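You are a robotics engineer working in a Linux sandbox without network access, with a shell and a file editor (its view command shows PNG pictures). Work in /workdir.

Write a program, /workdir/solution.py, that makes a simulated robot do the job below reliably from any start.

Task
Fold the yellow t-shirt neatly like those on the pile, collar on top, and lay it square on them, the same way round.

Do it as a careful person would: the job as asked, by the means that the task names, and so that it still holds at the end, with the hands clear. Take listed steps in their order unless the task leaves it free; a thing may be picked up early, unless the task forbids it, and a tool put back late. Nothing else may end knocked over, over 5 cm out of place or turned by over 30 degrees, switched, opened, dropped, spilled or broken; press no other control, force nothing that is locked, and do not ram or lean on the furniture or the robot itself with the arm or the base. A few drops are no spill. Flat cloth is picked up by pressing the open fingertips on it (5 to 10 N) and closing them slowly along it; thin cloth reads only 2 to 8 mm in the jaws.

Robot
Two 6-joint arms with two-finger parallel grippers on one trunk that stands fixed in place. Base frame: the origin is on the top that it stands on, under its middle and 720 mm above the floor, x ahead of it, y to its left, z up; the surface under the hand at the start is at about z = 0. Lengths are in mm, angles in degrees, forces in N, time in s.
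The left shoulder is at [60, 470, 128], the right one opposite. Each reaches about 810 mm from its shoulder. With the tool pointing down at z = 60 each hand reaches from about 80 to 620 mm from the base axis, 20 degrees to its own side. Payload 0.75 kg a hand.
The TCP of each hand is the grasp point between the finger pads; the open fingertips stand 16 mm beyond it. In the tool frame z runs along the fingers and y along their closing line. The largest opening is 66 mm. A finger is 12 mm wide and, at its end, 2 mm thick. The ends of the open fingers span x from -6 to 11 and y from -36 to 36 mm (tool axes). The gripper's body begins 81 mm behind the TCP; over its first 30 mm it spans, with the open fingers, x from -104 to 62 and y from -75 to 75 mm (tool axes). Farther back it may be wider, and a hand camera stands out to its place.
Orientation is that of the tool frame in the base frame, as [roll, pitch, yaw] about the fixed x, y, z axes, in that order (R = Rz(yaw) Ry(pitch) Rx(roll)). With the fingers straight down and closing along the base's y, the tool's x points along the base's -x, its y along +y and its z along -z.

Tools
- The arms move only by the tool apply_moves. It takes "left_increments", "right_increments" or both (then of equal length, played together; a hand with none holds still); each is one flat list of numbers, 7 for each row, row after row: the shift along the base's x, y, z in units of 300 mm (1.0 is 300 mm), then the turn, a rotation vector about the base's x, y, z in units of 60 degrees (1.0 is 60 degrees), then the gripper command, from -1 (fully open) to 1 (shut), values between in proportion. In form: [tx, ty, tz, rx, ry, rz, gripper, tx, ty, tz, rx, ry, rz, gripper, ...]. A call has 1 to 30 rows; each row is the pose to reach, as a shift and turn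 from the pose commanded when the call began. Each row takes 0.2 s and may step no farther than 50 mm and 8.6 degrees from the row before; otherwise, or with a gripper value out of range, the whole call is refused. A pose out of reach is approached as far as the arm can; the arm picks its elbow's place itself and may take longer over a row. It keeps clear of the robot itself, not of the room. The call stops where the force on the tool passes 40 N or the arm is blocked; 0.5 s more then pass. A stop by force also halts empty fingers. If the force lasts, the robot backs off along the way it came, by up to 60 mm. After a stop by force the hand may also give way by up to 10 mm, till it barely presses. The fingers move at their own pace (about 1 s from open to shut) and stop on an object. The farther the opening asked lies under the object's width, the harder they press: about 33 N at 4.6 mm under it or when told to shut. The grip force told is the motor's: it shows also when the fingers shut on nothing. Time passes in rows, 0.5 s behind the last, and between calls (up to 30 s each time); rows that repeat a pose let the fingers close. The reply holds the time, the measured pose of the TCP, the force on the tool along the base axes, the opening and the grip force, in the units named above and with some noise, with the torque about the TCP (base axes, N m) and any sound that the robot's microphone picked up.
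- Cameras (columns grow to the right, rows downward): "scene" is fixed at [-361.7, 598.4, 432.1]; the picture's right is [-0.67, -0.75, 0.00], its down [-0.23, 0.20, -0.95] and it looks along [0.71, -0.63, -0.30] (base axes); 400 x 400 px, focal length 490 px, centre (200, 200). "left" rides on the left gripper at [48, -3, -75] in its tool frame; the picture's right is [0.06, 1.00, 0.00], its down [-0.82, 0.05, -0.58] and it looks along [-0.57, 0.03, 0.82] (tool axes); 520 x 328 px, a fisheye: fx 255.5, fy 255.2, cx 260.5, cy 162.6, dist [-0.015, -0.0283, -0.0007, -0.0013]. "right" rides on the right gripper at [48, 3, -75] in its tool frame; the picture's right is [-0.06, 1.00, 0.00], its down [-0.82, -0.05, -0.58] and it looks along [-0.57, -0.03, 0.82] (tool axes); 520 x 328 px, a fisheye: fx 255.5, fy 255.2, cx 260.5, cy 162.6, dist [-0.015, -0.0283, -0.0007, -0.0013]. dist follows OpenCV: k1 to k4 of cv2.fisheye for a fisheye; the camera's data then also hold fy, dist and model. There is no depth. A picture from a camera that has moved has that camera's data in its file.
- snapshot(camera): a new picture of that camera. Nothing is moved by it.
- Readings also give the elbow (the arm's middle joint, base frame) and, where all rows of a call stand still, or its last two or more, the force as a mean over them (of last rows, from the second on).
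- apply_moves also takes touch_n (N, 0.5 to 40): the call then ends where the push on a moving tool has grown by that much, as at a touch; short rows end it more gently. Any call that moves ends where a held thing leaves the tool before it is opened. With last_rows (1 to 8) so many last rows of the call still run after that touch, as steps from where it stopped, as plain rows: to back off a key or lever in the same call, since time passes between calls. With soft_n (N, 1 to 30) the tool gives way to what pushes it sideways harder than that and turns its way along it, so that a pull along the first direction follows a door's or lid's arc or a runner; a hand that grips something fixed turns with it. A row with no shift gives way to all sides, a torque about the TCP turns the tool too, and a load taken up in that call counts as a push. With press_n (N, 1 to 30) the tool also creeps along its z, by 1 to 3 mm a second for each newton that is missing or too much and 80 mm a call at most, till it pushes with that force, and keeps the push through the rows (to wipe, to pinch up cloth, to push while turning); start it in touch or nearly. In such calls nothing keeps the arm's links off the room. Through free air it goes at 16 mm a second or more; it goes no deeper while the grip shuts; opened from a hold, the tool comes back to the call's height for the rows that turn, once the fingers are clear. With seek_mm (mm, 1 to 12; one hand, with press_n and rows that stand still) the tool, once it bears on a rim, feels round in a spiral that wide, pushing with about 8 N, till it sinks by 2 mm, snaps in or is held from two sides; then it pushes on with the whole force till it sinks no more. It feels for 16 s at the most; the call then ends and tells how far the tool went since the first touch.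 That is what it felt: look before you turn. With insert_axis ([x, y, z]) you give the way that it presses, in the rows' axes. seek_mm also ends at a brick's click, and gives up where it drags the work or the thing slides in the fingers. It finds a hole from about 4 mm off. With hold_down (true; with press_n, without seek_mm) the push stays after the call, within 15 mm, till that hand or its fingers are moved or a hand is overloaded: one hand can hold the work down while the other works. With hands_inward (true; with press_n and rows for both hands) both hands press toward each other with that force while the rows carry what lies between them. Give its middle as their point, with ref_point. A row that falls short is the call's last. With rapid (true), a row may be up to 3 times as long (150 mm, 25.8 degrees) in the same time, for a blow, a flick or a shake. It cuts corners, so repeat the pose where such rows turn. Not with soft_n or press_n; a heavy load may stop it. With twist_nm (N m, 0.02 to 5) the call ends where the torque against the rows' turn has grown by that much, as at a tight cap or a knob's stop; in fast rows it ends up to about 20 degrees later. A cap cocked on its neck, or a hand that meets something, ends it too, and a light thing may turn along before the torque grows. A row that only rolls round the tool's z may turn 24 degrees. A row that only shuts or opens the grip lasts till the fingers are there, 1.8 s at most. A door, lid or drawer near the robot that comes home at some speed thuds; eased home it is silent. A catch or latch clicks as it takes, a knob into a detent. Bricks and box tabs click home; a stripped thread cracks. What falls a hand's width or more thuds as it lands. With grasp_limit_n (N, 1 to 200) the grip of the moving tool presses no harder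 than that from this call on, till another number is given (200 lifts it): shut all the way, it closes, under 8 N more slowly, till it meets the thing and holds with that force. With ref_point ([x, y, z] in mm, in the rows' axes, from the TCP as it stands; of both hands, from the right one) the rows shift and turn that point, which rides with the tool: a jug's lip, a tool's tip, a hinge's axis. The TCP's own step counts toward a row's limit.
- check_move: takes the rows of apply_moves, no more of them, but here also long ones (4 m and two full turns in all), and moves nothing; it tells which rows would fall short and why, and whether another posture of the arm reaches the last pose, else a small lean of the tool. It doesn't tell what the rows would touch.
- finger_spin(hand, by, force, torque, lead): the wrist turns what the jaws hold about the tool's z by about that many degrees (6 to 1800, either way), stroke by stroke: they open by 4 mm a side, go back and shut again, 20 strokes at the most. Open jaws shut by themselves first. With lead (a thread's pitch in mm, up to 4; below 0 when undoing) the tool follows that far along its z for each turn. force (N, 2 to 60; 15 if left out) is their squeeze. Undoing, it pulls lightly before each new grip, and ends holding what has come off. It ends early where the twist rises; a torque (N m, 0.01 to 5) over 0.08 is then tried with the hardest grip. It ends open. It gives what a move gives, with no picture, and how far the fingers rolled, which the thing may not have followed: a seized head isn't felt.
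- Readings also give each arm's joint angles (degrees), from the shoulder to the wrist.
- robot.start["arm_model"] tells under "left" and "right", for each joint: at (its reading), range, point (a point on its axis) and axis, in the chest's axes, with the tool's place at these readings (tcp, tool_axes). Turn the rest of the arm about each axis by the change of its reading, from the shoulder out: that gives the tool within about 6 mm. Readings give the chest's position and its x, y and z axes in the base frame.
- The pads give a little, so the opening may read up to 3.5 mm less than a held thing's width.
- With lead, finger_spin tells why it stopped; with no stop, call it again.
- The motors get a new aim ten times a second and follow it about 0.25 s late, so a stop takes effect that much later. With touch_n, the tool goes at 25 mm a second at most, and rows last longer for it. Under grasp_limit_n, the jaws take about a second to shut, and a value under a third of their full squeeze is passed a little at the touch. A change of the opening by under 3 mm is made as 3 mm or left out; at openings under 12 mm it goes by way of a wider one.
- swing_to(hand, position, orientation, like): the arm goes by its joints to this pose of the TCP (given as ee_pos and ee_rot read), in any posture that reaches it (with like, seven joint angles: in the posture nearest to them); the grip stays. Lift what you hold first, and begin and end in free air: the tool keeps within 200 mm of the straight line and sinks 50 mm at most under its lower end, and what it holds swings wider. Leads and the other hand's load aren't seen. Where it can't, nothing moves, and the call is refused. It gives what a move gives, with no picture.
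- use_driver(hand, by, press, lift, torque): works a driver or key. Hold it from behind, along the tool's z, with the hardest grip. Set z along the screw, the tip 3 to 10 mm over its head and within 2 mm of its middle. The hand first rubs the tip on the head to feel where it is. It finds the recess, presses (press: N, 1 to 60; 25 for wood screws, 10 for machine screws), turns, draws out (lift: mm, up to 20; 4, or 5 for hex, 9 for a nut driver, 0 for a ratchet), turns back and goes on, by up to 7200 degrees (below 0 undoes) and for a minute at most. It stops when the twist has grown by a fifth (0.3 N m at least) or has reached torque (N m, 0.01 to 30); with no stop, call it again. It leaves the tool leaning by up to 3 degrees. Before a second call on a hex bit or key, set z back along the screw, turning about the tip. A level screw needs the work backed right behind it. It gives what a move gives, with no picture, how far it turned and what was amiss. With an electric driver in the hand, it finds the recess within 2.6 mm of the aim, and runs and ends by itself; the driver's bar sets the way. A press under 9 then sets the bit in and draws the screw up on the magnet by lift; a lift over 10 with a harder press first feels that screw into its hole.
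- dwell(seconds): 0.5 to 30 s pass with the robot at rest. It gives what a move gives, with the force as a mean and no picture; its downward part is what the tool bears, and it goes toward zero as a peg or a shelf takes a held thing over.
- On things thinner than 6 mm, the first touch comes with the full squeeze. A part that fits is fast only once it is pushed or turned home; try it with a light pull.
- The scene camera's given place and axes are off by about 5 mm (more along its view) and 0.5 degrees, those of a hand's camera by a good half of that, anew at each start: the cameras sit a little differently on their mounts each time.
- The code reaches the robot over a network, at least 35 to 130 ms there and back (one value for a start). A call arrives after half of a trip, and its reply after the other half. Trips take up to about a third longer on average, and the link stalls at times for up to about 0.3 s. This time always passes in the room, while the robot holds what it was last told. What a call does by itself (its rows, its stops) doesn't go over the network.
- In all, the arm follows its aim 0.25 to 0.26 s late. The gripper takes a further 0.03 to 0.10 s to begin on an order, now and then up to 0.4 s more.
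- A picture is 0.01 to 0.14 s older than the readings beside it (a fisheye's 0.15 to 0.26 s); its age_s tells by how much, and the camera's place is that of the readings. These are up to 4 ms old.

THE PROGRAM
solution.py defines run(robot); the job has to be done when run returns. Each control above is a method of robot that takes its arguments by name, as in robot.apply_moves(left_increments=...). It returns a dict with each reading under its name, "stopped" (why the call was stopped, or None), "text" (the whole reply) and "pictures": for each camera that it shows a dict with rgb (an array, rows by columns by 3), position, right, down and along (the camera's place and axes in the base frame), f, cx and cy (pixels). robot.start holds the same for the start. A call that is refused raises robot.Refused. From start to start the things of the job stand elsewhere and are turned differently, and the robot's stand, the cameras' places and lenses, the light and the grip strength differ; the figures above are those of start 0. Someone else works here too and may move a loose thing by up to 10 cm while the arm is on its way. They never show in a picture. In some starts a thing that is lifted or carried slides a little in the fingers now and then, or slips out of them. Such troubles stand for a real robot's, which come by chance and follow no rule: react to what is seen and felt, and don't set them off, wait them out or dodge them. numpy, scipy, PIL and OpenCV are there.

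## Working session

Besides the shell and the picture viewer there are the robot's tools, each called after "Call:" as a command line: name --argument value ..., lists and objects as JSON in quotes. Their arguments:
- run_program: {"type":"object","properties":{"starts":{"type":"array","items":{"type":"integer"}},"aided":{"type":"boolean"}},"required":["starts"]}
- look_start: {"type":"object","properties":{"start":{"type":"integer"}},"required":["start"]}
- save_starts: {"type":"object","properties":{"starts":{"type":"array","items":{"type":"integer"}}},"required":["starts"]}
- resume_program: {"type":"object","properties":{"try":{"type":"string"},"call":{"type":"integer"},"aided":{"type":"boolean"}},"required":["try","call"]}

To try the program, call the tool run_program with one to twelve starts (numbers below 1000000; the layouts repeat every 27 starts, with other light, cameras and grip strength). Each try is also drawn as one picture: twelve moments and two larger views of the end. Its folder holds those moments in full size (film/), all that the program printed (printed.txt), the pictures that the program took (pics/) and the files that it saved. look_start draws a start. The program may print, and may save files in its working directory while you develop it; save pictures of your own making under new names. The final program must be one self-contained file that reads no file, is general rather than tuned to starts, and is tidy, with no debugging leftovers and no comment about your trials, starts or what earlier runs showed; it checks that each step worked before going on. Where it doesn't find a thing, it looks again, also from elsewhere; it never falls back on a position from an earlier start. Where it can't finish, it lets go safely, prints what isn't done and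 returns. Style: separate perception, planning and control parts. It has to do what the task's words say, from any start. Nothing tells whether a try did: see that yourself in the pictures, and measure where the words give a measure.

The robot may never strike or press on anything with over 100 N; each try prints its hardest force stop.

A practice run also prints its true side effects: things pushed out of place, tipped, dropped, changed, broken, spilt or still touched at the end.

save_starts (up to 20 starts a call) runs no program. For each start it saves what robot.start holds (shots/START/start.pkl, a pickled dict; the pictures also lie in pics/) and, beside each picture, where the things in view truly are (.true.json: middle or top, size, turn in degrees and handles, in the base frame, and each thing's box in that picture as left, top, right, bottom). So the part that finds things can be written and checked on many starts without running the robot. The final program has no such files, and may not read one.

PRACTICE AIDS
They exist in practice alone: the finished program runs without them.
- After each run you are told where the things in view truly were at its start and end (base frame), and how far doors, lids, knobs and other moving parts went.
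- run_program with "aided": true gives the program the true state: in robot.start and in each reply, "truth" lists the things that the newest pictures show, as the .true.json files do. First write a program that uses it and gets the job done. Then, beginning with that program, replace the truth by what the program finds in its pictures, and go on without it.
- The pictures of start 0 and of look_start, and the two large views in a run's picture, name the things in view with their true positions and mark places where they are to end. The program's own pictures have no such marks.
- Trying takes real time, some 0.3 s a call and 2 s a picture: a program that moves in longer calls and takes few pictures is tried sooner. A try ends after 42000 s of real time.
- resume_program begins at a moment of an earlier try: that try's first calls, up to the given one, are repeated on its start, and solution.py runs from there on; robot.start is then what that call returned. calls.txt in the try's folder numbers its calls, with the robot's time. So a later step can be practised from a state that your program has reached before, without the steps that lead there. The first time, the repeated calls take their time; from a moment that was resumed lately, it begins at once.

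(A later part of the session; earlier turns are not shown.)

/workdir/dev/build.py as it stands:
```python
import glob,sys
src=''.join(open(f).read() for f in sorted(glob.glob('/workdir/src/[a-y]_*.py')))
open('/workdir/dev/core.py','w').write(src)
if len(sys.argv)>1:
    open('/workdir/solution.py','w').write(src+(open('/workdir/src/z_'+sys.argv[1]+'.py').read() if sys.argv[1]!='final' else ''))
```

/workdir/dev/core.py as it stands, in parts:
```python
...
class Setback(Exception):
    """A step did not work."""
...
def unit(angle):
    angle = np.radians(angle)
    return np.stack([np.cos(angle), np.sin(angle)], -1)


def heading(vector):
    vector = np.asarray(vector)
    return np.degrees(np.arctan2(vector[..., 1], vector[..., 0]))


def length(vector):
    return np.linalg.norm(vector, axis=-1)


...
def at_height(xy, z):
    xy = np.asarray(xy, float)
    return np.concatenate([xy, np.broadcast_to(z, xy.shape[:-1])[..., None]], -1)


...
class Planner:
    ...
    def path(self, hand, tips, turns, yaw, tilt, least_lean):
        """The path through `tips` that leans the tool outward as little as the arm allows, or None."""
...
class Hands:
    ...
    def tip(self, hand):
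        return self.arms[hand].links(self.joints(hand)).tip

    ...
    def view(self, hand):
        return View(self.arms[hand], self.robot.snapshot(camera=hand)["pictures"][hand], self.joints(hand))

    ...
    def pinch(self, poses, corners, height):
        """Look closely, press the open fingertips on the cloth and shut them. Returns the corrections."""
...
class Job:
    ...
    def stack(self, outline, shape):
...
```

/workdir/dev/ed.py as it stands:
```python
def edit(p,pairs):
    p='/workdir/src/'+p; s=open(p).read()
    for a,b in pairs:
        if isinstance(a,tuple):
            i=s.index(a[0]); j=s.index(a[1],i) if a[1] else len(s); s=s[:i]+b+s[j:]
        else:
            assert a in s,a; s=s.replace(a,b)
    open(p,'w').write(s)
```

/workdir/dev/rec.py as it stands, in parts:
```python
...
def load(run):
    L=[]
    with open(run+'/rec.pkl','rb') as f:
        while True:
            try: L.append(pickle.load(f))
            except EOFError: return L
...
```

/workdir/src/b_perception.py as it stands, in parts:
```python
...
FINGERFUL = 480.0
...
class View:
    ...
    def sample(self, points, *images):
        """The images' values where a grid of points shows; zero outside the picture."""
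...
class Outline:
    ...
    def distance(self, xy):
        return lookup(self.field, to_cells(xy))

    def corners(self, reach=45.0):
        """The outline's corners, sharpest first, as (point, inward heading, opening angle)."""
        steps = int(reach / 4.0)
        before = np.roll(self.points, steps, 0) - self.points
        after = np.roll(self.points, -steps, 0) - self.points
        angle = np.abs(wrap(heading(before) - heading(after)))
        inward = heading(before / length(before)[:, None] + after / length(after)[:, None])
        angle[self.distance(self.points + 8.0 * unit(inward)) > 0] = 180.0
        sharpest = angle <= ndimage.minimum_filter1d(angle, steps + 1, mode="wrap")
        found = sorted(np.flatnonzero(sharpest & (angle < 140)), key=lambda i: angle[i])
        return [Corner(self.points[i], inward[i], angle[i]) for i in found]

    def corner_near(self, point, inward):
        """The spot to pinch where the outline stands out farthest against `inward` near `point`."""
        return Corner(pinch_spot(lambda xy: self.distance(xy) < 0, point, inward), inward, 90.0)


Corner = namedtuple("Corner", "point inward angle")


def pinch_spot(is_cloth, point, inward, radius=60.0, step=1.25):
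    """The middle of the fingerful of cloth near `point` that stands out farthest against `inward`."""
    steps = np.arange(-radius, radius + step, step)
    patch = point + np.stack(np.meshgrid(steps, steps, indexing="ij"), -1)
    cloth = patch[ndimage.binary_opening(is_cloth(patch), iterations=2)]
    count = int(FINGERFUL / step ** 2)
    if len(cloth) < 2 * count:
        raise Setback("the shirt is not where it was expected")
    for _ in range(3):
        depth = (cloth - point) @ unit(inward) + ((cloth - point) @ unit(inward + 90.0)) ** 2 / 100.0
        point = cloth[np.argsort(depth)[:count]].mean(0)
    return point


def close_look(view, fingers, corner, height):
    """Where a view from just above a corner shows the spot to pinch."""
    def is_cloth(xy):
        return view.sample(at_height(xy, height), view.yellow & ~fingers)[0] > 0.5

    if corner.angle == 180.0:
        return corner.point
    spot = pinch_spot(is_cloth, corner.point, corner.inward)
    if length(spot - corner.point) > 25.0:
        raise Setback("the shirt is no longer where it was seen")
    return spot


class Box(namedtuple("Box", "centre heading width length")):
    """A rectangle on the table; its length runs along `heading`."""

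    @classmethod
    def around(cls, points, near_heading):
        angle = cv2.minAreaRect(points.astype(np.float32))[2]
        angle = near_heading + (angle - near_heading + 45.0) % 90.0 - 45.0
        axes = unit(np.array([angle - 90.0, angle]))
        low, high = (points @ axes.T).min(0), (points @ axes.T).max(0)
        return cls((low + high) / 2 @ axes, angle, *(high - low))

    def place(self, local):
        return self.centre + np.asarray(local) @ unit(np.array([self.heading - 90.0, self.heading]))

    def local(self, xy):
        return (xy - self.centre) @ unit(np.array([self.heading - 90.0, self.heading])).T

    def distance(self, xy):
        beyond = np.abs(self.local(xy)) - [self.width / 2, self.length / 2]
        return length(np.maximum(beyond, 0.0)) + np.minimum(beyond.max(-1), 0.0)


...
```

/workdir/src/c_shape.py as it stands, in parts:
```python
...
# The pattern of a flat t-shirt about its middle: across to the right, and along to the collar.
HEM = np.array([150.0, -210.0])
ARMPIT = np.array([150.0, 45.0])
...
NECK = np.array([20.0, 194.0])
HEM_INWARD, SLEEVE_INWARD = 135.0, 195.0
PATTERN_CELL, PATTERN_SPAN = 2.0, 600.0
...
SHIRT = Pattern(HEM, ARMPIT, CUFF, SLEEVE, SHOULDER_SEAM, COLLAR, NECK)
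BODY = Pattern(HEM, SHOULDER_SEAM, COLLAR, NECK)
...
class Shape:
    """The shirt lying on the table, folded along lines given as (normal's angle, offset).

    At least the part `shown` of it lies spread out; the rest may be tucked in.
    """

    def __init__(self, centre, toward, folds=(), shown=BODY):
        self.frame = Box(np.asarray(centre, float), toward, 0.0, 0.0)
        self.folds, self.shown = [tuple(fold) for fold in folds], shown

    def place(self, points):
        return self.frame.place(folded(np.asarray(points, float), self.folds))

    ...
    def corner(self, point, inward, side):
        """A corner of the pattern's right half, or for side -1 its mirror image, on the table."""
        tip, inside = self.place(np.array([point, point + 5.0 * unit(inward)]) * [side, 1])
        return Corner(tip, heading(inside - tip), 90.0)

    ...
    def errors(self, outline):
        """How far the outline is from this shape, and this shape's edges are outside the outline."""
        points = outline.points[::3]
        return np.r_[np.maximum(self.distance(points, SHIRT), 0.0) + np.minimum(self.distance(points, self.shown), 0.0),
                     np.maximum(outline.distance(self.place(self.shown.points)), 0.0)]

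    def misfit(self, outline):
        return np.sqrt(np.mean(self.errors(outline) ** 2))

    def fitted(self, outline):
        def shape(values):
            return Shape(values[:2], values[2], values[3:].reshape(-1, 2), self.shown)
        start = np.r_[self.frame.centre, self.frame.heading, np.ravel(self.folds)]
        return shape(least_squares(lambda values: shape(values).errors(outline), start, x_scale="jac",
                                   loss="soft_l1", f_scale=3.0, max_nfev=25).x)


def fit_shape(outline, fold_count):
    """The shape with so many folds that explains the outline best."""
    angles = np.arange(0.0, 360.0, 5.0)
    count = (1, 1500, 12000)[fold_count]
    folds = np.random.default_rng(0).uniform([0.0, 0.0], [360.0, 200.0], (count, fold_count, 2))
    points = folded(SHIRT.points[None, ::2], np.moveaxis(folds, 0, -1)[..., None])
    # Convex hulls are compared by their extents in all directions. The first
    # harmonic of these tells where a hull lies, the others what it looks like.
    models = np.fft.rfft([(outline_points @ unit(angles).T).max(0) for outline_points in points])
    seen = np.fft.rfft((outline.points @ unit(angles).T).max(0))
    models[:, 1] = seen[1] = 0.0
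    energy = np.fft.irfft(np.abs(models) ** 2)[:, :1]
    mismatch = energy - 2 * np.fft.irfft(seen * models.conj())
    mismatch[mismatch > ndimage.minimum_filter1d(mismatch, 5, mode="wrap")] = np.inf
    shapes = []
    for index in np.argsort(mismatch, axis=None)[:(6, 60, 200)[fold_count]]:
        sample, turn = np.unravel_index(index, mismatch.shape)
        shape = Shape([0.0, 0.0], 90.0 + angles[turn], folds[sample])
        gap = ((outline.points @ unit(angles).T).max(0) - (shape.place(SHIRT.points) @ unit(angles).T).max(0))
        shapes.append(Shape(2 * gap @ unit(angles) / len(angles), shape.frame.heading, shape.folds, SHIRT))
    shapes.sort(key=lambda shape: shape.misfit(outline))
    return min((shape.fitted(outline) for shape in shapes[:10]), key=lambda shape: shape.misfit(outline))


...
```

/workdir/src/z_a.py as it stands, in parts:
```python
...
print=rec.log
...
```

View /workdir/pics/a.png

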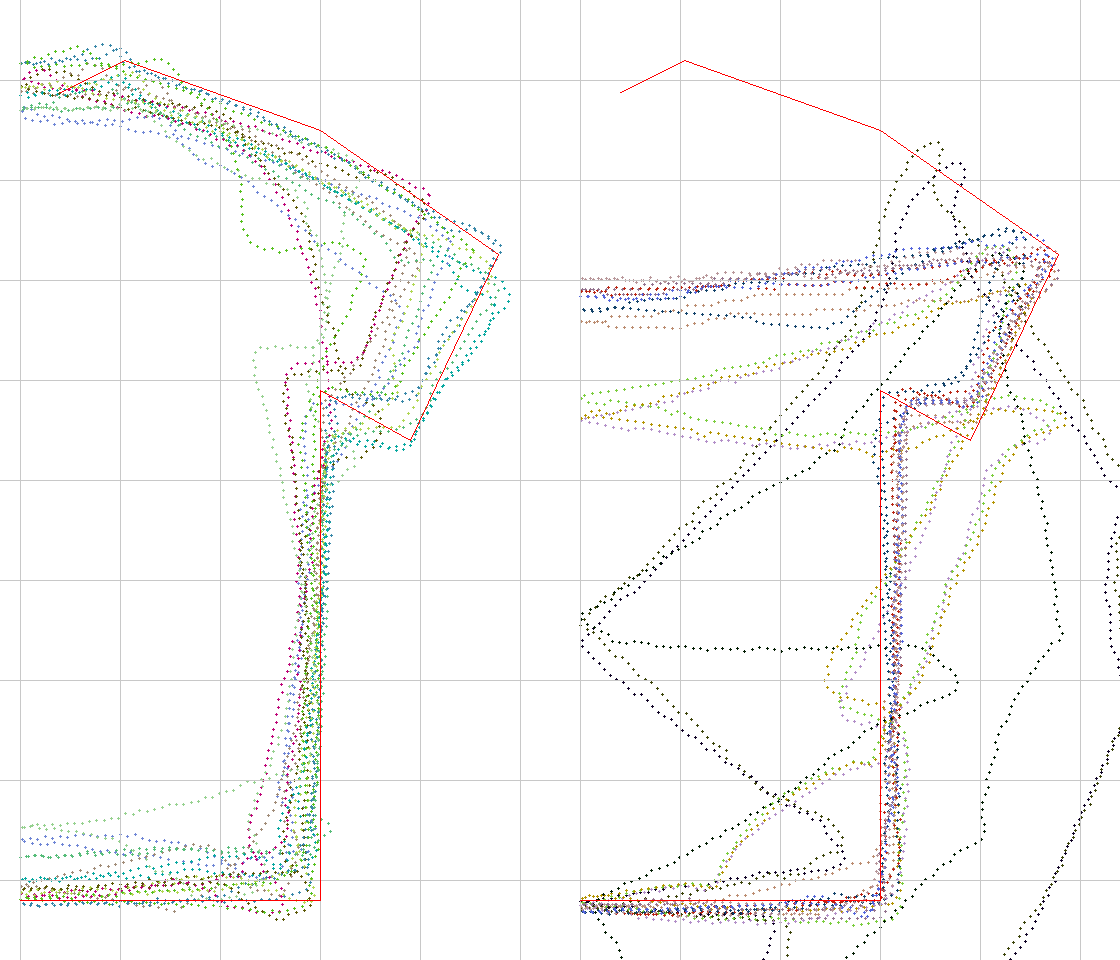

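```bash
cd /workdir && python3 - <<'E'
import sys; sys.path.insert(0,'dev')
from ed import edit
edit('b_perception.py',[
(("        return [Corner(self.points[i], inward[i], angle[i])","class Box("),'''        return [Corner(self.points[i], inward[i], angle[i]) for i in found]

    def spot(self, point, inward):
        return pinch_spot(lambda xy: self.distance(xy) < 0, point, inward)

    def grip(self, corner, closing=None):
        """How to pinch near a corner; unless told otherwise the fingers close across its tip."""
        closing = corner.inward + 90.0 if closing is None else closing
        return Grip(self.spot(corner.point, corner.inward), corner.inward, closing)

    def shift_in(self, view, fingers, grip):
        """How far from its place in this outline a view from just above shows the spot to pinch."""
        def is_cloth(xy):
            return view.sample(at_height(xy, self.height), view.yellow & ~fingers)[0] > 0.5

        shift = pinch_spot(is_cloth, grip.point, grip.inward) - self.spot(grip.point, grip.inward)
        if length(shift) > 25.0:
            raise Setback("the shirt is no longer where it was seen")
        return shift


Corner = namedtuple("Corner", "point inward angle", defaults=(90.0,))
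Grip = namedtuple("Grip", "point inward closing")


def pinch_spot(is_cloth, point, inward, radius=60.0, step=1.25):
    """The middle of the fingerful of cloth near `point` that stands out farthest against `inward`."""
    steps = np.arange(-radius, radius + step, step)
    patch = np.stack(np.meshgrid(steps, steps, indexing="ij"), -1)
    cloth = patch[ndimage.binary_opening(is_cloth(point + patch), iterations=2)]
    count = int(FINGERFUL / step ** 2)
    if len(cloth) < 2 * count:
        raise Setback("the shirt is not where it was expected")
    depth = cloth @ unit(inward) + (cloth @ unit(inward + 90.0)) ** 2 / 150.0
    return point + cloth[np.argsort(depth)[:count]].mean(0)


''')])
edit('c_shape.py',[
(("HEM = np.array","HEM_INWARD"),'''HEM = np.array([157.0, -212.0])
ARMPIT = np.array([157.0, 40.0])
CUFF = np.array([197.0, 22.0])
SLEEVE = np.array([240.0, 106.0])
SHOULDER_SEAM = np.array([150.0, 166.0])
COLLAR = np.array([50.0, 209.0])
NECK = np.array([20.0, 200.0])
'''),
("    At least the part `shown` of it lies spread out; the rest may be tucked in.\n","    The sleeves may be tucked in.\n"),
("folds=(), shown=BODY):","folds=()):"),
("self.folds, self.shown = [tuple(fold) for fold in folds], shown","self.folds = [tuple(fold) for fold in folds]"),
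("self.distance(points, self.shown)","self.distance(points, BODY)"),("self.place(self.shown.points)","self.place(BODY.points)"),
("reshape(-1, 2), self.shown)","reshape(-1, 2))"),("return Corner(tip, heading(inside - tip), 90.0)","return Corner(tip, heading(inside - tip))"),
(("def fit_shape(",None),'''def find_hem(outline):
    """The shirt's shape if its hem and the sides next to it lie spread out, and how well they fit."""
    edges = np.array([point for point in BODY.points if point[1] < -60.0 and length(np.abs(point) + HEM * [-1, 1]) > 30.0])

    def errors(pose):
        return outline.distance(Shape(pose[:2], pose[2]).place(edges))

    found = [(np.inf, None)]
    for first, second in itertools.permutations(outline.corners(), 2):
        toward, middle = heading(first.point - second.point) + 90.0, (first.point + second.point) / 2
        if 230.0 < length(first.point - second.point) < 350.0 and outline.distance(middle + 110.0 * unit(toward)) < -60.0:
            pose = least_squares(errors, np.r_[middle - HEM[1] * unit(toward), toward], loss="soft_l1", f_scale=3.0).x
            found.append((np.sqrt(np.mean(errors(pose) ** 2)), Shape(pose[:2], pose[2])))
    return min(found, key=lambda entry: entry[0])
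''')])
E
python3 dev/build.py; cat > /tmp/h.py <<'E'
import sys; sys.path.insert(0,'/workdir/dev')
from rv import *
import pickle
D=pickle.load(open('/tmp/outl.pkl','rb')); R=[]
for n,st,i,b,o,T in D:
    m,s=find_hem(o)
    if s is None: continue
    oc=np.array(T['own_corners'])[:,:2]; H=s.place(HEM*[[1,1],[-1,1]]); e=min(length(H-oc[:2]).max(),length(H[::-1]-oc[:2]).max())
    f=Shape(s.frame.centre,s.frame.heading).fitted(o)
    R.append((m,f'{n}.{st}#{i} {b[-4:]} m{m:.1f} e{e:.0f} flat{f.misfit(o):.0f}'))
R.sort(); print(' | '.join(r[1] for r in R if r[0]<24))
E
python3 /tmp/h.py
```

```text
18.5#7 ends m1.8 e11 flat40 | 17.17#2 ends m2.2 e19 flat45 | 17.6#2 ends m2.3 e36 flat39 | 17.6#6 ends m2.3 e31 flat41 | 18.15#2 ends m2.4 e11 flat38 | 17.1#2 ends m2.5 e25 flat28 | 18.3#2 ends m2.5 e39 flat55 | 18.2#3 _hem m2.7 e42 flat14 | 18.6#2 ends m2.9 e12 flat37 | 18.22#2 ends m2.9 e24 flat35 | 18.4#7 ends m2.9 e20 flat37 | 17.2#2 ends m2.9 e32 flat43 | 18.1#2 ends m3.0 e24 flat43 | 17.21#2 ends m3.0 e52 flat48 | 17.0#5 ends m3.2 e34 flat48 | 18.2#2 ends m3.9 e51 flat37 | 18.21#2 ends m4.0 e40 flat49 | 17.15#2 ends m4.2 e308 flat29 | 18.6#3 _hem m4.6 e23 flat5 | 17.22#8 ends m5.5 e73 flat43 | 18.22#3 _hem m5.5 e27 flat10 | 18.15#3 _hem m6.5 e34 flat9 | 18.3#3 _hem m6.5 e33 flat11 | 17.5#3 ends m8.1 e144 flat42 | 18.5#8 _hem m8.2 e21 flat11 | 18.21#3 _hem m8.3 e361 flat24 | 17.21#3 side m8.8 e263 flat41 | 17.0#6 side m9.4 e276 flat51 | 17.22#6 ends m10.1 e151 flat31 | 17.22#4 ends m11.1 e171 flat31 | 18.0#2 ends m11.4 e278 flat32 | 18.0#3 _hem m11.4 e43 flat19 | 17.3#4 ends m11.9 e112 flat36 | 18.21#5 ends m11.9 e140 flat37 | 17.3#8 ends m12.0 e129 flat36 | 17.3#6 ends m12.1 e125 flat35 | 18.10#5 ends m12.2 e111 flat36 | 18.6#4 side m12.2 e462 flat31 | 17.1#6 ends m12.7 e172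 flat39 | 17.10#2 ends m12.8 e106 flat38 | 17.21#7 ends m12.8 e308 flat64 | 18.5#2 ends m12.9 e110 flat41 | 17.2#6 ends m12.9 e114 flat38 | 18.1#5 ends m13.1 e40 flat22 | 17.1#4 ends m13.1 e199 flat37 | 17.21#5 ends m13.2 e337 flat59 | 17.22#9 side m13.3 e314 flat32 | 17.15#4 ends m13.3 e374 flat71 | 18.5#1 drag m13.3 e205 flat70 | 18.5#6 ends m13.5 e231 flat61 | 18.5#4 ends m13.6 e107 flat39 | 18.21#1 drag m13.9 e214 flat68 | 17.2#8 ends m13.9 e326 flat59 | 17.3#2 ends m13.9 e333 flat58 | 17.17#6 side m14.0 e395 flat31 | 18.1#9 ends m14.1 e328 flat60 | 18.0#1 drag m14.2 e202 flat87 | 17.2#4 ends m14.3 e286 flat60 | 18.2#1 drag m14.3 e213 flat73 | 17.10#6 ends m14.5 e317 flat58 | 18.1#3 _hem m14.6 e456 flat15 | 17.15#5 drag m14.6 e364 flat68 | 18.1#7 ends m14.8 e127 flat39 | 17.4#9 ends m14.9 e240 flat83 | 17.6#4 ends m15.0 e309 flat61 | 17.10#8 ends m15.1 e116 flat42 | 17.22#7 drag m15.2 e200 flat58 | 18.10#2 ends m15.4 e97 flat51 | 17.10#4 ends m15.5 e111 flat41 | 18.4#8 _hem m15.5 e42 flat15 | 18.5#10 ends m15.6 e317 flat63 | 18.3#1 drag m16.2 e179 flat66 | 17.0#3 ends m17.4 e116 flat73 | 17.17#7 drag m18.1 e230 flat55 | 17.17#4 ends m18.9 e260 flat72 | 18.4#2 ends m19.3 e72 flat51
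```

```bash
cd /workdir && python3 - <<'E'
import sys; sys.path.insert(0,'dev')
from ed import edit
edit('c_shape.py',[
(("def find_hem(",None),'''def find_hem(outline):
    """How well the outline fits a hem that lies spread out with the sides next to it, and the shirt's shape."""
    edges = BODY.points[(BODY.points[:, 1] < -60.0) & (length(np.abs(BODY.points) - np.abs(HEM)) > 30.0)]

    def errors(pose):
        return outline.distance(Shape(pose[:2], pose[2]).place(edges))

    found = [(np.inf, None)]
    for first, second in itertools.permutations(outline.corners(), 2):
        hem, middle = first.point - second.point, (first.point + second.point) / 2
        toward = heading(hem) + 90.0
        if 200.0 < length(hem) < 350.0 and outline.distance(middle + 110.0 * unit(toward)) < -60.0:
            pose = least_squares(errors, np.r_[middle - HEM[1] * unit(toward), toward], loss="soft_l1", f_scale=3.0).x
            shape = Shape(pose[:2], pose[2])
            stray = np.maximum(shape.distance(outline.points, SHIRT) - 25.0, 0.0)
            found.append((np.sqrt(np.mean(errors(pose) ** 2) + np.mean(stray ** 2)), shape))
    return min(found, key=lambda entry: entry[0])
''')])
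E
python3 dev/build.py; sed -i 's/r\[0\]<24/r[0]<14/' /tmp/h.py; python3 /tmp/h.py
```

```text
18.5#7 ends m1.8 e11 flat40 | 17.17#2 ends m2.3 e19 flat45 | 17.6#2 ends m2.3 e36 flat39 | 17.6#6 ends m2.3 e31 flat41 | 18.15#2 ends m2.4 e11 flat38 | 17.1#2 ends m2.5 e25 flat28 | 18.3#2 ends m2.5 e39 flat55 | 18.2#3 _hem m2.7 e42 flat14 | 18.6#2 ends m2.9 e12 flat37 | 18.22#2 ends m2.9 e24 flat35 | 18.4#7 ends m2.9 e20 flat37 | 17.2#2 ends m2.9 e32 flat43 | 18.1#2 ends m3.0 e24 flat43 | 17.21#2 ends m3.0 e52 flat48 | 17.0#5 ends m3.2 e34 flat48 | 18.2#2 ends m3.9 e51 flat37 | 18.21#2 ends m4.3 e40 flat49 | 18.6#3 _hem m4.6 e23 flat5 | 17.22#8 ends m5.5 e73 flat43 | 18.22#3 _hem m5.5 e27 flat10 | 17.15#2 ends m6.0 e69 flat41 | 18.15#3 _hem m6.5 e34 flat9 | 18.3#3 _hem m6.5 e33 flat11 | 17.5#3 ends m8.2 e144 flat42 | 18.5#8 _hem m8.2 e21 flat11 | 18.21#3 _hem m8.3 e361 flat24 | 17.21#3 side m8.8 e263 flat41 | 17.0#6 side m9.5 e275 flat51 | 18.1#3 _hem m10.3 e63 flat12 | 17.22#6 ends m10.5 e151 flat31 | 18.4#8 _hem m10.9 e442 flat17 | 18.0#2 ends m11.4 e278 flat32 | 18.0#3 _hem m11.4 e43 flat19 | 17.22#4 ends m11.7 e171 flat31 | 18.21#5 ends m12.0 e140 flat36 | 17.3#4 ends m12.1 e112 flat36 | 18.6#4 side m12.2 e462 flat31 | 18.10#5 ends m12.3 e111 flat36 | 17.3#8 ends m12.4 e129 flat36 | 17.3#6 ends m12.5 e125 flat35 | 18.5#2 ends m12.9 e110 flat41 | 17.1#6 ends m12.9 e172 flat39 | 17.10#2 ends m13.0 e106 flat38 | 18.1#5 ends m13.1 e40 flat22 | 17.2#6 ends m13.1 e114 flat38 | 17.1#4 ends m13.5 e199 flat37 | 18.5#4 ends m13.7 e107 flat39 | 17.21#7 ends m13.7 e308 flat64
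```

```bash
cd /workdir && wc -l src/*.py dev/*.py && cat src/a_geometry.py src/b_perception.py
```

```text
   164 src/a_geometry.py
   362 src/b_perception.py
   113 src/c_shape.py
   271 src/d_planning.py
   200 src/e_control.py
   231 src/f_job.py
    51 src/z_a.py
    75 dev/ba.py
     5 dev/build.py
    48 dev/cam.py
  1341 dev/core.py
    57 dev/dry.py
     8 dev/ed.py
    50 dev/exp13.py
    41 dev/fitm.py
    38 dev/fitm2.py
    34 dev/fric.py
    20 dev/kin.py
   100 dev/lib0.py
   131 dev/mo.py
    28 dev/mock.py
    16 dev/mont.py
    13 dev/ov.py
    38 dev/rec.py
    73 dev/rv.py
    68 dev/sim.py
    35 dev/t1.py
    30 dev/views.py
  3641 total
"""Fold the yellow t-shirt like those on the pile and lay it square on them.

The shirt is drawn out of its heap, spread face down, folded at both sides and
in half, and carried to the pile. After every step the hands let go and their
cameras look at the result. Lengths are in mm and angles in degrees.
"""
import itertools
from collections import namedtuple

import cv2
import numpy as np
from scipy import ndimage
from scipy.optimize import least_squares
from scipy.spatial.transform import Rotation


class Setback(Exception):
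    """A step did not work."""


class Unreachable(Setback):
    """A step cannot be done from where things lie; nothing has moved."""


# ---------------------------------------------------------------------------
# Geometry and kinematics
# ---------------------------------------------------------------------------

HANDS = ("left", "right")
SIDE = {"left": 1, "right": -1}
SHOULDER = {hand: np.array([60.0, 470.0 * SIDE[hand], 128.0]) for hand in HANDS}
UPPER_ARM = np.array([59.5, 0.0, 300.0])
FOREARM = 300.0
WRIST_TO_TIP = 215.7
TCP_TO_TIP = 16.0
FULL_OPENING = 66.0
JOINT_LOW = np.array([-170.0, -100.0, 28.0, -160.0, 12.0, -172.0])
JOINT_HIGH = np.array([170.0, 68.0, 172.0, 160.0, 123.0, 172.0])
UP = np.array([0.0, 0.0, 1.0])

Links = namedtuple("Links", "elbow wrist tip tool roll_axis pitch_axis")


def unit(angle):
    angle = np.radians(angle)
    return np.stack([np.cos(angle), np.sin(angle)], -1)


def heading(vector):
    vector = np.asarray(vector)
    return np.degrees(np.arctan2(vector[..., 1], vector[..., 0]))


def length(vector):
    return np.linalg.norm(vector, axis=-1)


def wrap(angle):
    return (angle + 180.0) % 360.0 - 180.0


def at_height(xy, z):
    xy = np.asarray(xy, float)
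    return np.concatenate([xy, np.broadcast_to(z, xy.shape[:-1])[..., None]], -1)


def rotation(vector):
    vector = np.asarray(vector, float)
    matrices = Rotation.from_rotvec(vector.reshape(-1, 3), degrees=True).as_matrix()
    return matrices.reshape(vector.shape + (3,))


def rotation_between(start, end):
    turn = end @ np.swapaxes(start, -1, -2)
    vectors = Rotation.from_matrix(turn.reshape(-1, 3, 3)).as_rotvec(degrees=True)
    return vectors.reshape(turn.shape[:-1])


def rot_y(angle):
    return rotation(np.multiply.outer(angle, [0.0, 1.0, 0.0]))


def rot_z(angle):
    return rotation(np.multiply.outer(angle, UP))


def tool_axes(yaw, lean):
    """Fingers down and closing across `yaw`, then tipped along the 2-vector `lean`."""
    return rotation(np.cross(at_height(lean, 0.0), UP)) @ rot_z(yaw) @ rot_y(180.0)


def outward(hand, points):
    """Heading from the hand's shoulder to the points."""
    return heading(np.asarray(points)[..., :2] - SHOULDER[hand][:2])


def resample(corners, spacing):
    """Evenly spaced points along a closed polygon."""
    ring = np.vstack([corners, corners[:1]])
    way = np.r_[0.0, np.cumsum(length(np.diff(ring, axis=0)))]
    steps = np.arange(0.0, way[-1], spacing)
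    return np.stack([np.interp(steps, way, column) for column in ring.T], -1)


def forward(hand, joints):
    q = np.moveaxis(np.asarray(joints, float), -1, 0)
    upper = rot_z(q[0]) @ rot_y(q[1])
    fore = upper @ rot_y(q[2])
    rolled = fore @ rot_z(q[3])
    tool = rolled @ rot_y(q[4]) @ rot_z(q[5])
    elbow = SHOULDER[hand] + upper @ UPPER_ARM
    wrist = elbow + FOREARM * fore[..., 2]
    tip = wrist + WRIST_TO_TIP * tool[..., 2]
    return Links(elbow, wrist, tip, tool, fore[..., 2], rolled[..., 1])


def inverse(hand, tip, tool):
    """Elbow-up joint angles for a fingertip pose; out of reach, the arm comes out straight."""
    wrist = tip - WRIST_TO_TIP * tool[..., 2] - SHOULDER[hand]
    upper = length(UPPER_ARM)
    cosine = (length(wrist) ** 2 - upper ** 2 - FOREARM ** 2) / (2 * upper * FOREARM)
    bend = np.arccos(np.clip(cosine, -1.0, 1.0))
    crank = np.arctan2(UPPER_ARM[0], UPPER_ARM[2])
    shoulder = np.degrees(np.arctan2(length(wrist[..., :2]), wrist[..., 2]) - crank
                          - np.arctan2(FOREARM * np.sin(bend), upper + FOREARM * np.cos(bend)))
    waist, elbow = heading(wrist), np.degrees(bend + crank)
    rest = np.swapaxes(rot_z(waist) @ rot_y(shoulder + elbow), -1, -2) @ tool
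    pitch = np.degrees(np.arccos(np.clip(rest[..., 2, 2], -1.0, 1.0)))
    spin = np.degrees(np.arctan2(rest[..., 2, 1], -rest[..., 2, 0]))
    return np.stack([waist, shoulder, elbow, heading(rest[..., 2]), pitch, spin], -1)


def joint_margin(joints):
    return np.minimum(joints - JOINT_LOW, JOINT_HIGH - joints).min(-1)


class Arm:
    """Relates an arm's joint readings to where its fingertips and camera truly are."""

    # Joint offsets, shift of the base, turn and shift of the camera on its mount.
    SPREAD = np.array([1, 1, 1, 3, 3, 3, 3, 3, 3, 0.3, 0.3, 0.3, 3, 3, 3], float)
    WRIST_DROOP = 0.5

    def __init__(self, hand):
        self.hand = hand
        self.errors = np.zeros(len(self.SPREAD))

    def droop(self, joints):
        links = forward(self.hand, joints)
        torque = np.cross(UP, links.tool[..., 2]) * self.WRIST_DROOP
        droop = np.zeros(np.shape(joints))
        droop[..., 3] = (torque * links.roll_axis).sum(-1)
        droop[..., 4] = (torque * links.pitch_axis).sum(-1)
        return droop

    def links(self, joints, errors=None):
        errors = self.errors if errors is None else errors
        links = forward(self.hand, joints + errors[..., :6] + self.droop(joints))
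        return links._replace(tip=links.tip + errors[..., 6:9])

    def joints(self, tip, tool):
        joints = inverse(self.hand, tip - self.errors[6:9], tool)
        return joints - self.errors[:6] - self.droop(joints)


# ---------------------------------------------------------------------------
# Perception: pictures, calibration and the top view
# ---------------------------------------------------------------------------

CELL = 2.5
FINGERFUL = 480.0
GRID_ORIGIN = np.array([-220.0, -640.0])
GRID = GRID_ORIGIN + CELL * np.moveaxis(np.indices((420, 512)), 0, -1)


def to_cells(xy):
    return (np.asarray(xy) - GRID_ORIGIN) / CELL


def lookup(image, cells):
    cells = np.asarray(cells, float)
    values = ndimage.map_coordinates(image, cells.reshape(-1, 2).T, order=1, mode="nearest")
    return values.reshape(cells.shape[:-1])


def signed_distance(mask):
    """Distance in cells from the mask's border, negative inside."""
    return np.where(mask, 0.5 - ndimage.distance_transform_edt(mask),
                    ndimage.distance_transform_edt(~mask) - 0.5)


def largest_patch(mask):
    labels, count = ndimage.label(ndimage.binary_opening(mask))
    if not count:
        return np.zeros_like(mask)
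    return ndimage.binary_fill_holes(labels == np.bincount(labels.ravel())[1:].argmax() + 1)


def border(mask):
    contours, _ = cv2.findContours(mask.astype(np.uint8), cv2.RETR_EXTERNAL, cv2.CHAIN_APPROX_NONE)
    return GRID_ORIGIN + CELL * max(contours, key=len)[:, 0, ::-1]


def blur(image, sigma):
    return cv2.GaussianBlur(image.astype(np.float32), (0, 0), sigma)


def detail(image, valid, fine, coarse):
    """Band-pass filter that ignores what lies outside `valid`."""
    def smooth(sigma):
        return blur(image * valid, sigma) / (blur(valid, sigma) + 1e-4)
    return (smooth(fine) - smooth(coarse)) * valid


class View:
    """A picture of a hand's camera, sorted by colour, with the camera's pose."""

    # Turn and shift of the camera that the arm's model does not explain.
    SPREAD = np.array([0.3, 0.3, 0.3, 2.5, 2.5, 2.5])

    def __init__(self, arm, picture, joints):
        self.arm, self.picture, self.joints = arm, picture, joints
        read = forward(arm.hand, joints)
        self.mount_place = (np.asarray(picture["position"]) - read.tip) @ read.tool
        self.mount_axes = np.array([picture[k] for k in ("right", "down", "along")]) @ read.tool
        self.play = np.zeros(len(self.SPREAD))
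        self.sort_colours(np.asarray(picture["rgb"]))

    def sort_colours(self, rgb):
        logs = np.log(blur(rgb, 0.7) + 6.0)
        chroma = logs[..., [0, 2]] - logs[..., [1]]
        dark = logs.max(-1) < np.log(70.0)
        fingers = dark & (logs.max(-1) > np.log(30.0))
        if fingers.any():
            chroma -= np.median(chroma[fingers], 0)
        red, blue = chroma[..., 0], chroma[..., 1]
        grey = ndimage.binary_opening((length(chroma) < 0.11) | (dark & (blue > -0.4)), iterations=2)
        self.open = ~ndimage.binary_dilation(grey, iterations=3)
        self.yellow = (blue < -0.45) & (red > -0.05) & (red < -blue)
        self.table = ndimage.binary_erosion((red < -0.09) & (blue > -0.35) & ~dark, iterations=2)
        self.coloured = (red > 0.27) & ~self.yellow & (blue > -0.45)
        self.brightness = np.log(rgb[..., :2].mean(-1) + 6.0)

    def pose(self, change=None):
        """The camera's place and axes, for any changes to the arm's errors and the play."""
        values = np.r_[self.arm.errors, self.play] + (0.0 if change is None else change)
        links = self.arm.links(self.joints, values[..., :15])
        offset = links.tool @ (self.mount_place + values[..., 12:15])[..., None]
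        turn = rotation(values[..., 15:18]) @ links.tool @ rotation(values[..., 9:12])
        return links.tip + offset[..., 0] + values[..., 18:], self.mount_axes @ np.swapaxes(turn, -1, -2)

    def doubt(self):
        """How far the play may be from nothing; wider for a view that has proved to be far off."""
        return self.SPREAD * max(1.0, (length(self.play / self.SPREAD) / 2.5) ** 2)

    def rays(self, points):
        place, axes = self.pose()
        return (points - place) @ axes.T

    def ground(self, rays):
        """Where rays meet the table, and how that depends on the pose's parameters."""
        step = 0.01
        place, axes = self.pose(np.vstack([np.zeros(21), step * np.eye(21)]))
        way = rays @ axes
        spots = place[:, None, :2] - way[..., :2] * place[:, None, 2:] / way[..., 2:]
        return spots[0], np.moveaxis(spots[1:] - spots[0], 0, -1) / step

    def sample(self, points, *images):
        """The images' values where a grid of points shows; zero outside the picture."""
        lens, rays = self.picture, self.rays(points)
        radius = length(rays[..., :2]) + 1e-9
        angle = np.arctan2(radius, rays[..., 2])
        bent = angle * np.polyval(np.r_[np.asarray(lens["dist"])[::-1], 1.0], angle ** 2)
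        scale = np.where(angle < 1.1, bent, 100.0) / radius
        columns = (lens["cx"] + lens["f"] * scale * rays[..., 0]).astype(np.float32)
        rows = (lens["cy"] + lens["fy"] * scale * rays[..., 1]).astype(np.float32)
        return [cv2.remap(image.astype(np.float32), columns, rows, cv2.INTER_LINEAR) for image in images]

    def weight(self, points):
        """How well the points are seen: most from near by and from straight above."""
        way = self.pose()[0] - points
        return (way[..., 2] / length(way)) ** 4 * (400.0 / length(way)) ** 2

    def texture(self):
        """The table's mottling seen from above, and where it is seen."""
        image, table = self.sample(at_height(GRID, 0.0), blur(self.brightness, 0.7), self.table)
        valid = (table > 0.99).astype(np.float32)
        grain = detail(image, valid, 1.0, 5.0)
        if valid.any():
            grain /= 1.5 * np.median(np.abs(grain[valid > 0])) + 1e-9
        energy = blur(np.minimum(grain ** 2, 100.0), 3.5)
        return (grain / np.sqrt(1.0 + energy ** 2 / 4)).astype(np.float32), valid


def match_textures(first, second, search, half=18, spacing=26):
    """Table points of the first texture, and where the second one shows them."""
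    size = 2 * half + 1
    usable = (cv2.blur(first[1], (size, size)) > 0.9) & (cv2.blur(second[1], (size, size)) > 0.6)
    padded = np.pad(second[0], search + half)
    pairs = []
    for row, column in np.argwhere(usable[half:-half:spacing, half:-half:spacing]) * spacing + half:
        patch = first[0][row - half:row + half + 1, column - half:column + half + 1]
        window = padded[row:row + size + 2 * search, column:column + size + 2 * search]
        scores = cv2.matchTemplate(window, patch, cv2.TM_CCOEFF_NORMED)
        _, best, _, (j, i) = cv2.minMaxLoc(scores)
        if best > 0.5 and 0 < min(i, j) and max(i, j) < 2 * search:
            before, after = scores[[i - 1, i], [j, j - 1]], scores[[i + 1, i], [j, j + 1]]
            peak = [i, j] + 0.5 * (before - after) / (before + after - 2 * best - 1e-6)
            pairs.append([[row, column], peak + [row - search, column - search]])
    pairs = np.array(pairs, np.float32).reshape(-1, 2, 2)
    if len(pairs) < 5:
        return None
    _, agree = cv2.estimateAffine2D(pairs[:, 0].copy(), pairs[:, 1].copy(), ransacReprojThreshold=2.5)
    if agree is None or agree.sum() < 5:
        return None
    return at_height(GRID_ORIGIN + CELL * pairs[agree[:, 0] > 0].transpose(1, 0, 2), 0.0)


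def robust_rows(misfit, slope, scale):
    """Weighted rows of a least-squares problem in which points that fit badly count little."""
    weight = 0.5 / np.sqrt(1.0 + (length(misfit) / scale) ** 2)
    return (misfit * weight[:, None]).ravel(), (slope * weight[:, None, None]).reshape(misfit.size, -1)


def calibrate(arms, views):
    """Find the arms' errors from how the table's mottling lines up between the views."""
    owners = [(arms[hand], "errors") for hand in HANDS] + [(view, "play") for view in views]
    ends = np.cumsum([len(owner.SPREAD) for owner, _ in owners])
    slots = np.split(np.arange(ends[-1]), ends[:-1])
    columns = [np.r_[slots[HANDS.index(view.arm.hand)], slot] for view, slot in zip(views, slots[2:])]
    for search in (36, 12, 4):
        textures = [view.texture() for view in views]
        ties = []
        for i, j in itertools.combinations(range(len(views)), 2):
            points = match_textures(textures[i], textures[j], search)
            if points is not None:
                ties.append((i, views[i].rays(points[0]), j, views[j].rays(points[1])))
        for scale in (30.0, 8.0, 2.0):
            values = np.concatenate([getattr(*owner) for owner in owners])
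            doubt = np.concatenate([Arm.SPREAD] * 2 + [view.doubt() for view in views])
            normal, gradient = np.diag(doubt ** -2.0), values / doubt ** 2
            for i, rays_i, j, rays_j in ties:
                (spots_i, slope_i), (spots_j, slope_j) = views[i].ground(rays_i), views[j].ground(rays_j)
                slope = np.zeros(spots_i.shape + values.shape)
                slope[..., columns[i]] += slope_i
                slope[..., columns[j]] -= slope_j
                misfit, slope = robust_rows(spots_i - spots_j, slope, scale)
                normal += slope.T @ slope
                gradient += slope.T @ misfit
            values -= np.linalg.solve(normal, gradient)
            for owner, slot in zip(owners, slots):
                setattr(*owner, values[slot])
    if len(ties) < len(views):
        raise Setback("the cameras' views of the table do not line up")


def table_texture(views):
    """The table's mottling from all views, as a reference for later ones."""
    grains, valids = zip(*(view.texture() for view in views))
    weights = np.array([valid * view.weight(at_height(GRID, 0.0)) for valid, view in zip(valids, views)])
    grain = (weights * grains).sum(0) / (weights.sum(0) + 1e-6)
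    return grain.astype(np.float32), (weights.sum(0) > 0.02).astype(np.float32)


def register(view, reference):
    """Refine a view's pose against the table's mottling."""
    points = match_textures(view.texture(), reference, 12, spacing=13)
    if points is None:
        return
    rays = view.rays(points[0])
    for scale in (8.0, 2.0, 2.0):
        spots, slope = view.ground(rays)
        misfit, slope = robust_rows(spots - points[1, :, :2], slope[..., 15:], scale)
        view.play = view.play - np.linalg.solve(slope.T @ slope + np.diag(view.doubt() ** -2.0),
                                                slope.T @ misfit + view.play / view.doubt() ** 2)


def vote(views, colour, points):
    """The share of the views that show a colour at a grid of points, and their total weight."""
    votes, total = 0.0, 0.0
    for view in views:
        shown, visible = view.sample(points, getattr(view, colour), view.open)
        weight = view.weight(points) * (visible > 0.99)
        votes, total = votes + weight * shown, total + weight
    return votes / (total + 1e-9), total


class Outline:
    """The yellow shirt seen from above, taken to lie at a given height."""

    def __init__(self, views, height):
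        self.views, self.height = views, height
        share, weight = vote(views, "yellow", at_height(GRID, height))
        seen = weight > 0.04
        nearest_seen = ndimage.distance_transform_edt(~seen, return_distances=False, return_indices=True)
        self.mask = largest_patch(blur((share > 0.65)[tuple(nearest_seen)], 1.0) > 0.5)
        if (self.mask & seen).sum() * CELL ** 2 < 5000:
            raise Setback("the yellow shirt is not in view")
        self.field = CELL * signed_distance(self.mask)
        self.points = resample(border(self.mask), 4.0)
        self.centre = GRID[self.mask].mean(0)
        self.area = self.mask.sum() * CELL ** 2
        self.poorly_seen = (lookup(weight, to_cells(self.points)) < 0.4).mean()

    def distance(self, xy):
        return lookup(self.field, to_cells(xy))

    def corners(self, reach=45.0):
        """The outline's corners, sharpest first, as (point, inward heading, opening angle)."""
        steps = int(reach / 4.0)
        before = np.roll(self.points, steps, 0) - self.points
        after = np.roll(self.points, -steps, 0) - self.points
        angle = np.abs(wrap(heading(before) - heading(after)))
        inward = heading(before / length(before)[:, None] + after / length(after)[:, None])
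        angle[self.distance(self.points + 8.0 * unit(inward)) > 0] = 180.0
        sharpest = angle <= ndimage.minimum_filter1d(angle, steps + 1, mode="wrap")
        found = sorted(np.flatnonzero(sharpest & (angle < 140)), key=lambda i: angle[i])
        return [Corner(self.points[i], inward[i], angle[i]) for i in found]

    def spot(self, point, inward):
        return pinch_spot(lambda xy: self.distance(xy) < 0, point, inward)

    def grip(self, corner, closing=None):
        """How to pinch near a corner; unless told otherwise the fingers close across its tip."""
        closing = corner.inward + 90.0 if closing is None else closing
        return Grip(self.spot(corner.point, corner.inward), corner.inward, closing)

    def shift_in(self, view, fingers, grip):
        """How far from its place in this outline a view from just above shows the spot to pinch."""
        def is_cloth(xy):
            return view.sample(at_height(xy, self.height), view.yellow & ~fingers)[0] > 0.5

        shift = pinch_spot(is_cloth, grip.point, grip.inward) - self.spot(grip.point, grip.inward)
        if length(shift) > 25.0:
            raise Setback("the shirt is no longer where it was seen")
        return shift


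Corner = namedtuple("Corner", "point inward angle", defaults=(90.0,))
Grip = namedtuple("Grip", "point inward closing")


def pinch_spot(is_cloth, point, inward, radius=60.0, step=1.25):
    """The middle of the fingerful of cloth near `point` that stands out farthest against `inward`."""
    steps = np.arange(-radius, radius + step, step)
    patch = np.stack(np.meshgrid(steps, steps, indexing="ij"), -1)
    cloth = patch[ndimage.binary_opening(is_cloth(point + patch), iterations=2)]
    count = int(FINGERFUL / step ** 2)
    if len(cloth) < 2 * count:
        raise Setback("the shirt is not where it was expected")
    depth = cloth @ unit(inward) + (cloth @ unit(inward + 90.0)) ** 2 / 150.0
    return point + cloth[np.argsort(depth)[:count]].mean(0)


class Box(namedtuple("Box", "centre heading width length")):
    """A rectangle on the table; its length runs along `heading`."""

    @classmethod
    def around(cls, points, near_heading):
        angle = cv2.minAreaRect(points.astype(np.float32))[2]
        angle = near_heading + (angle - near_heading + 45.0) % 90.0 - 45.0
        axes = unit(np.array([angle - 90.0, angle]))
        low, high = (points @ axes.T).min(0), (points @ axes.T).max(0)
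        return cls((low + high) / 2 @ axes, angle, *(high - low))

    def place(self, local):
        return self.centre + np.asarray(local) @ unit(np.array([self.heading - 90.0, self.heading]))

    def local(self, xy):
        return (xy - self.centre) @ unit(np.array([self.heading - 90.0, self.heading])).T

    def distance(self, xy):
        beyond = np.abs(self.local(xy)) - [self.width / 2, self.length / 2]
        return length(np.maximum(beyond, 0.0)) + np.minimum(beyond.max(-1), 0.0)


def neckline_strength(views, colour, top, toward, height):
    """How clearly the dark seam of a front neckline shows below the collar's top at `top`."""
    frame = Box(top, toward, 0.0, 0.0)
    patch = at_height(frame.place(np.moveaxis(np.mgrid[-90:91:2.0, -120:21:2.0], 0, -1)), height)
    grain, total = 0.0, 1e-6
    for view in views:
        image, valid = view.sample(patch, view.brightness, getattr(view, colour) & view.open)
        valid = ndimage.binary_erosion(valid > 0.99, iterations=2)
        weight = valid * view.weight(patch) ** 2
        grain, total = grain + weight * detail(image, valid, 1.0, 4.0), total + weight
    across = np.arange(-44.0, 45.0, 2.0)
    curve = np.stack([across + 90.0, 58.0 + 42.0 * np.abs(across / 58.0) ** 2.6], -1)
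    shifts = np.moveaxis(np.mgrid[-10:11:2.0, -12:13:2.0], 0, -1).reshape(-1, 1, 2)
    darkness = -lookup(grain / total, (curve + shifts) / 2.0)
    return np.percentile(darkness, 35, axis=1).max()


def collar_box(views, colour, points, height):
    """The rectangle round a folded shirt, headed to the end where its neckline shows."""
    boxes = [Box.around(points, angle) for angle in (0.0, 90.0, 180.0, -90.0)]
    strengths = [neckline_strength(views, colour, box.place([0.0, box.length / 2]), box.heading, height)
                 for box in boxes]
    return boxes[int(np.argmax(strengths))], max(strengths)


def find_pile(views):
    """The top shirt of the pile as a Box headed to its collar, and the pile's height."""
    share, weight = vote(views, "coloured", at_height(GRID, 30.0))
    patch = largest_patch((share > 0.5) & (weight > 0.05))
    if patch.sum() * CELL ** 2 < 15000:
        raise Setback("the pile is not in view")
    around = ndimage.find_objects(ndimage.binary_dilation(patch, iterations=20).astype(int))[0]

    def disagreement(height):
        share, weight = vote(views, "coloured", at_height(GRID[around], height))
        return (share * (1 - share) * (weight > 0.05)).sum()

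    height = min(np.arange(10.0, 100.0, 3.0), key=disagreement)
    share, weight = vote(views, "coloured", at_height(GRID, height))
    points = resample(border(largest_patch((share > 0.6) & (weight > 0.05))), 4.0)
    return collar_box(views, "coloured", points, height + 10.0)[0], height + 10.0


def find_walls(views):
    """The table's far and side edges, as outward normals and their distances from the origin."""
    count = sum(view.sample(at_height(GRID, 0.0), view.table)[0] > 0.9 for view in views)
    hull = cv2.convexHull(border(largest_patch(count >= 2)).astype(np.float32))[:, 0]
    normals = unit(np.arange(-100.0, 101.0, 2.0))
    return normals, (hull @ normals.T).max(0)
```

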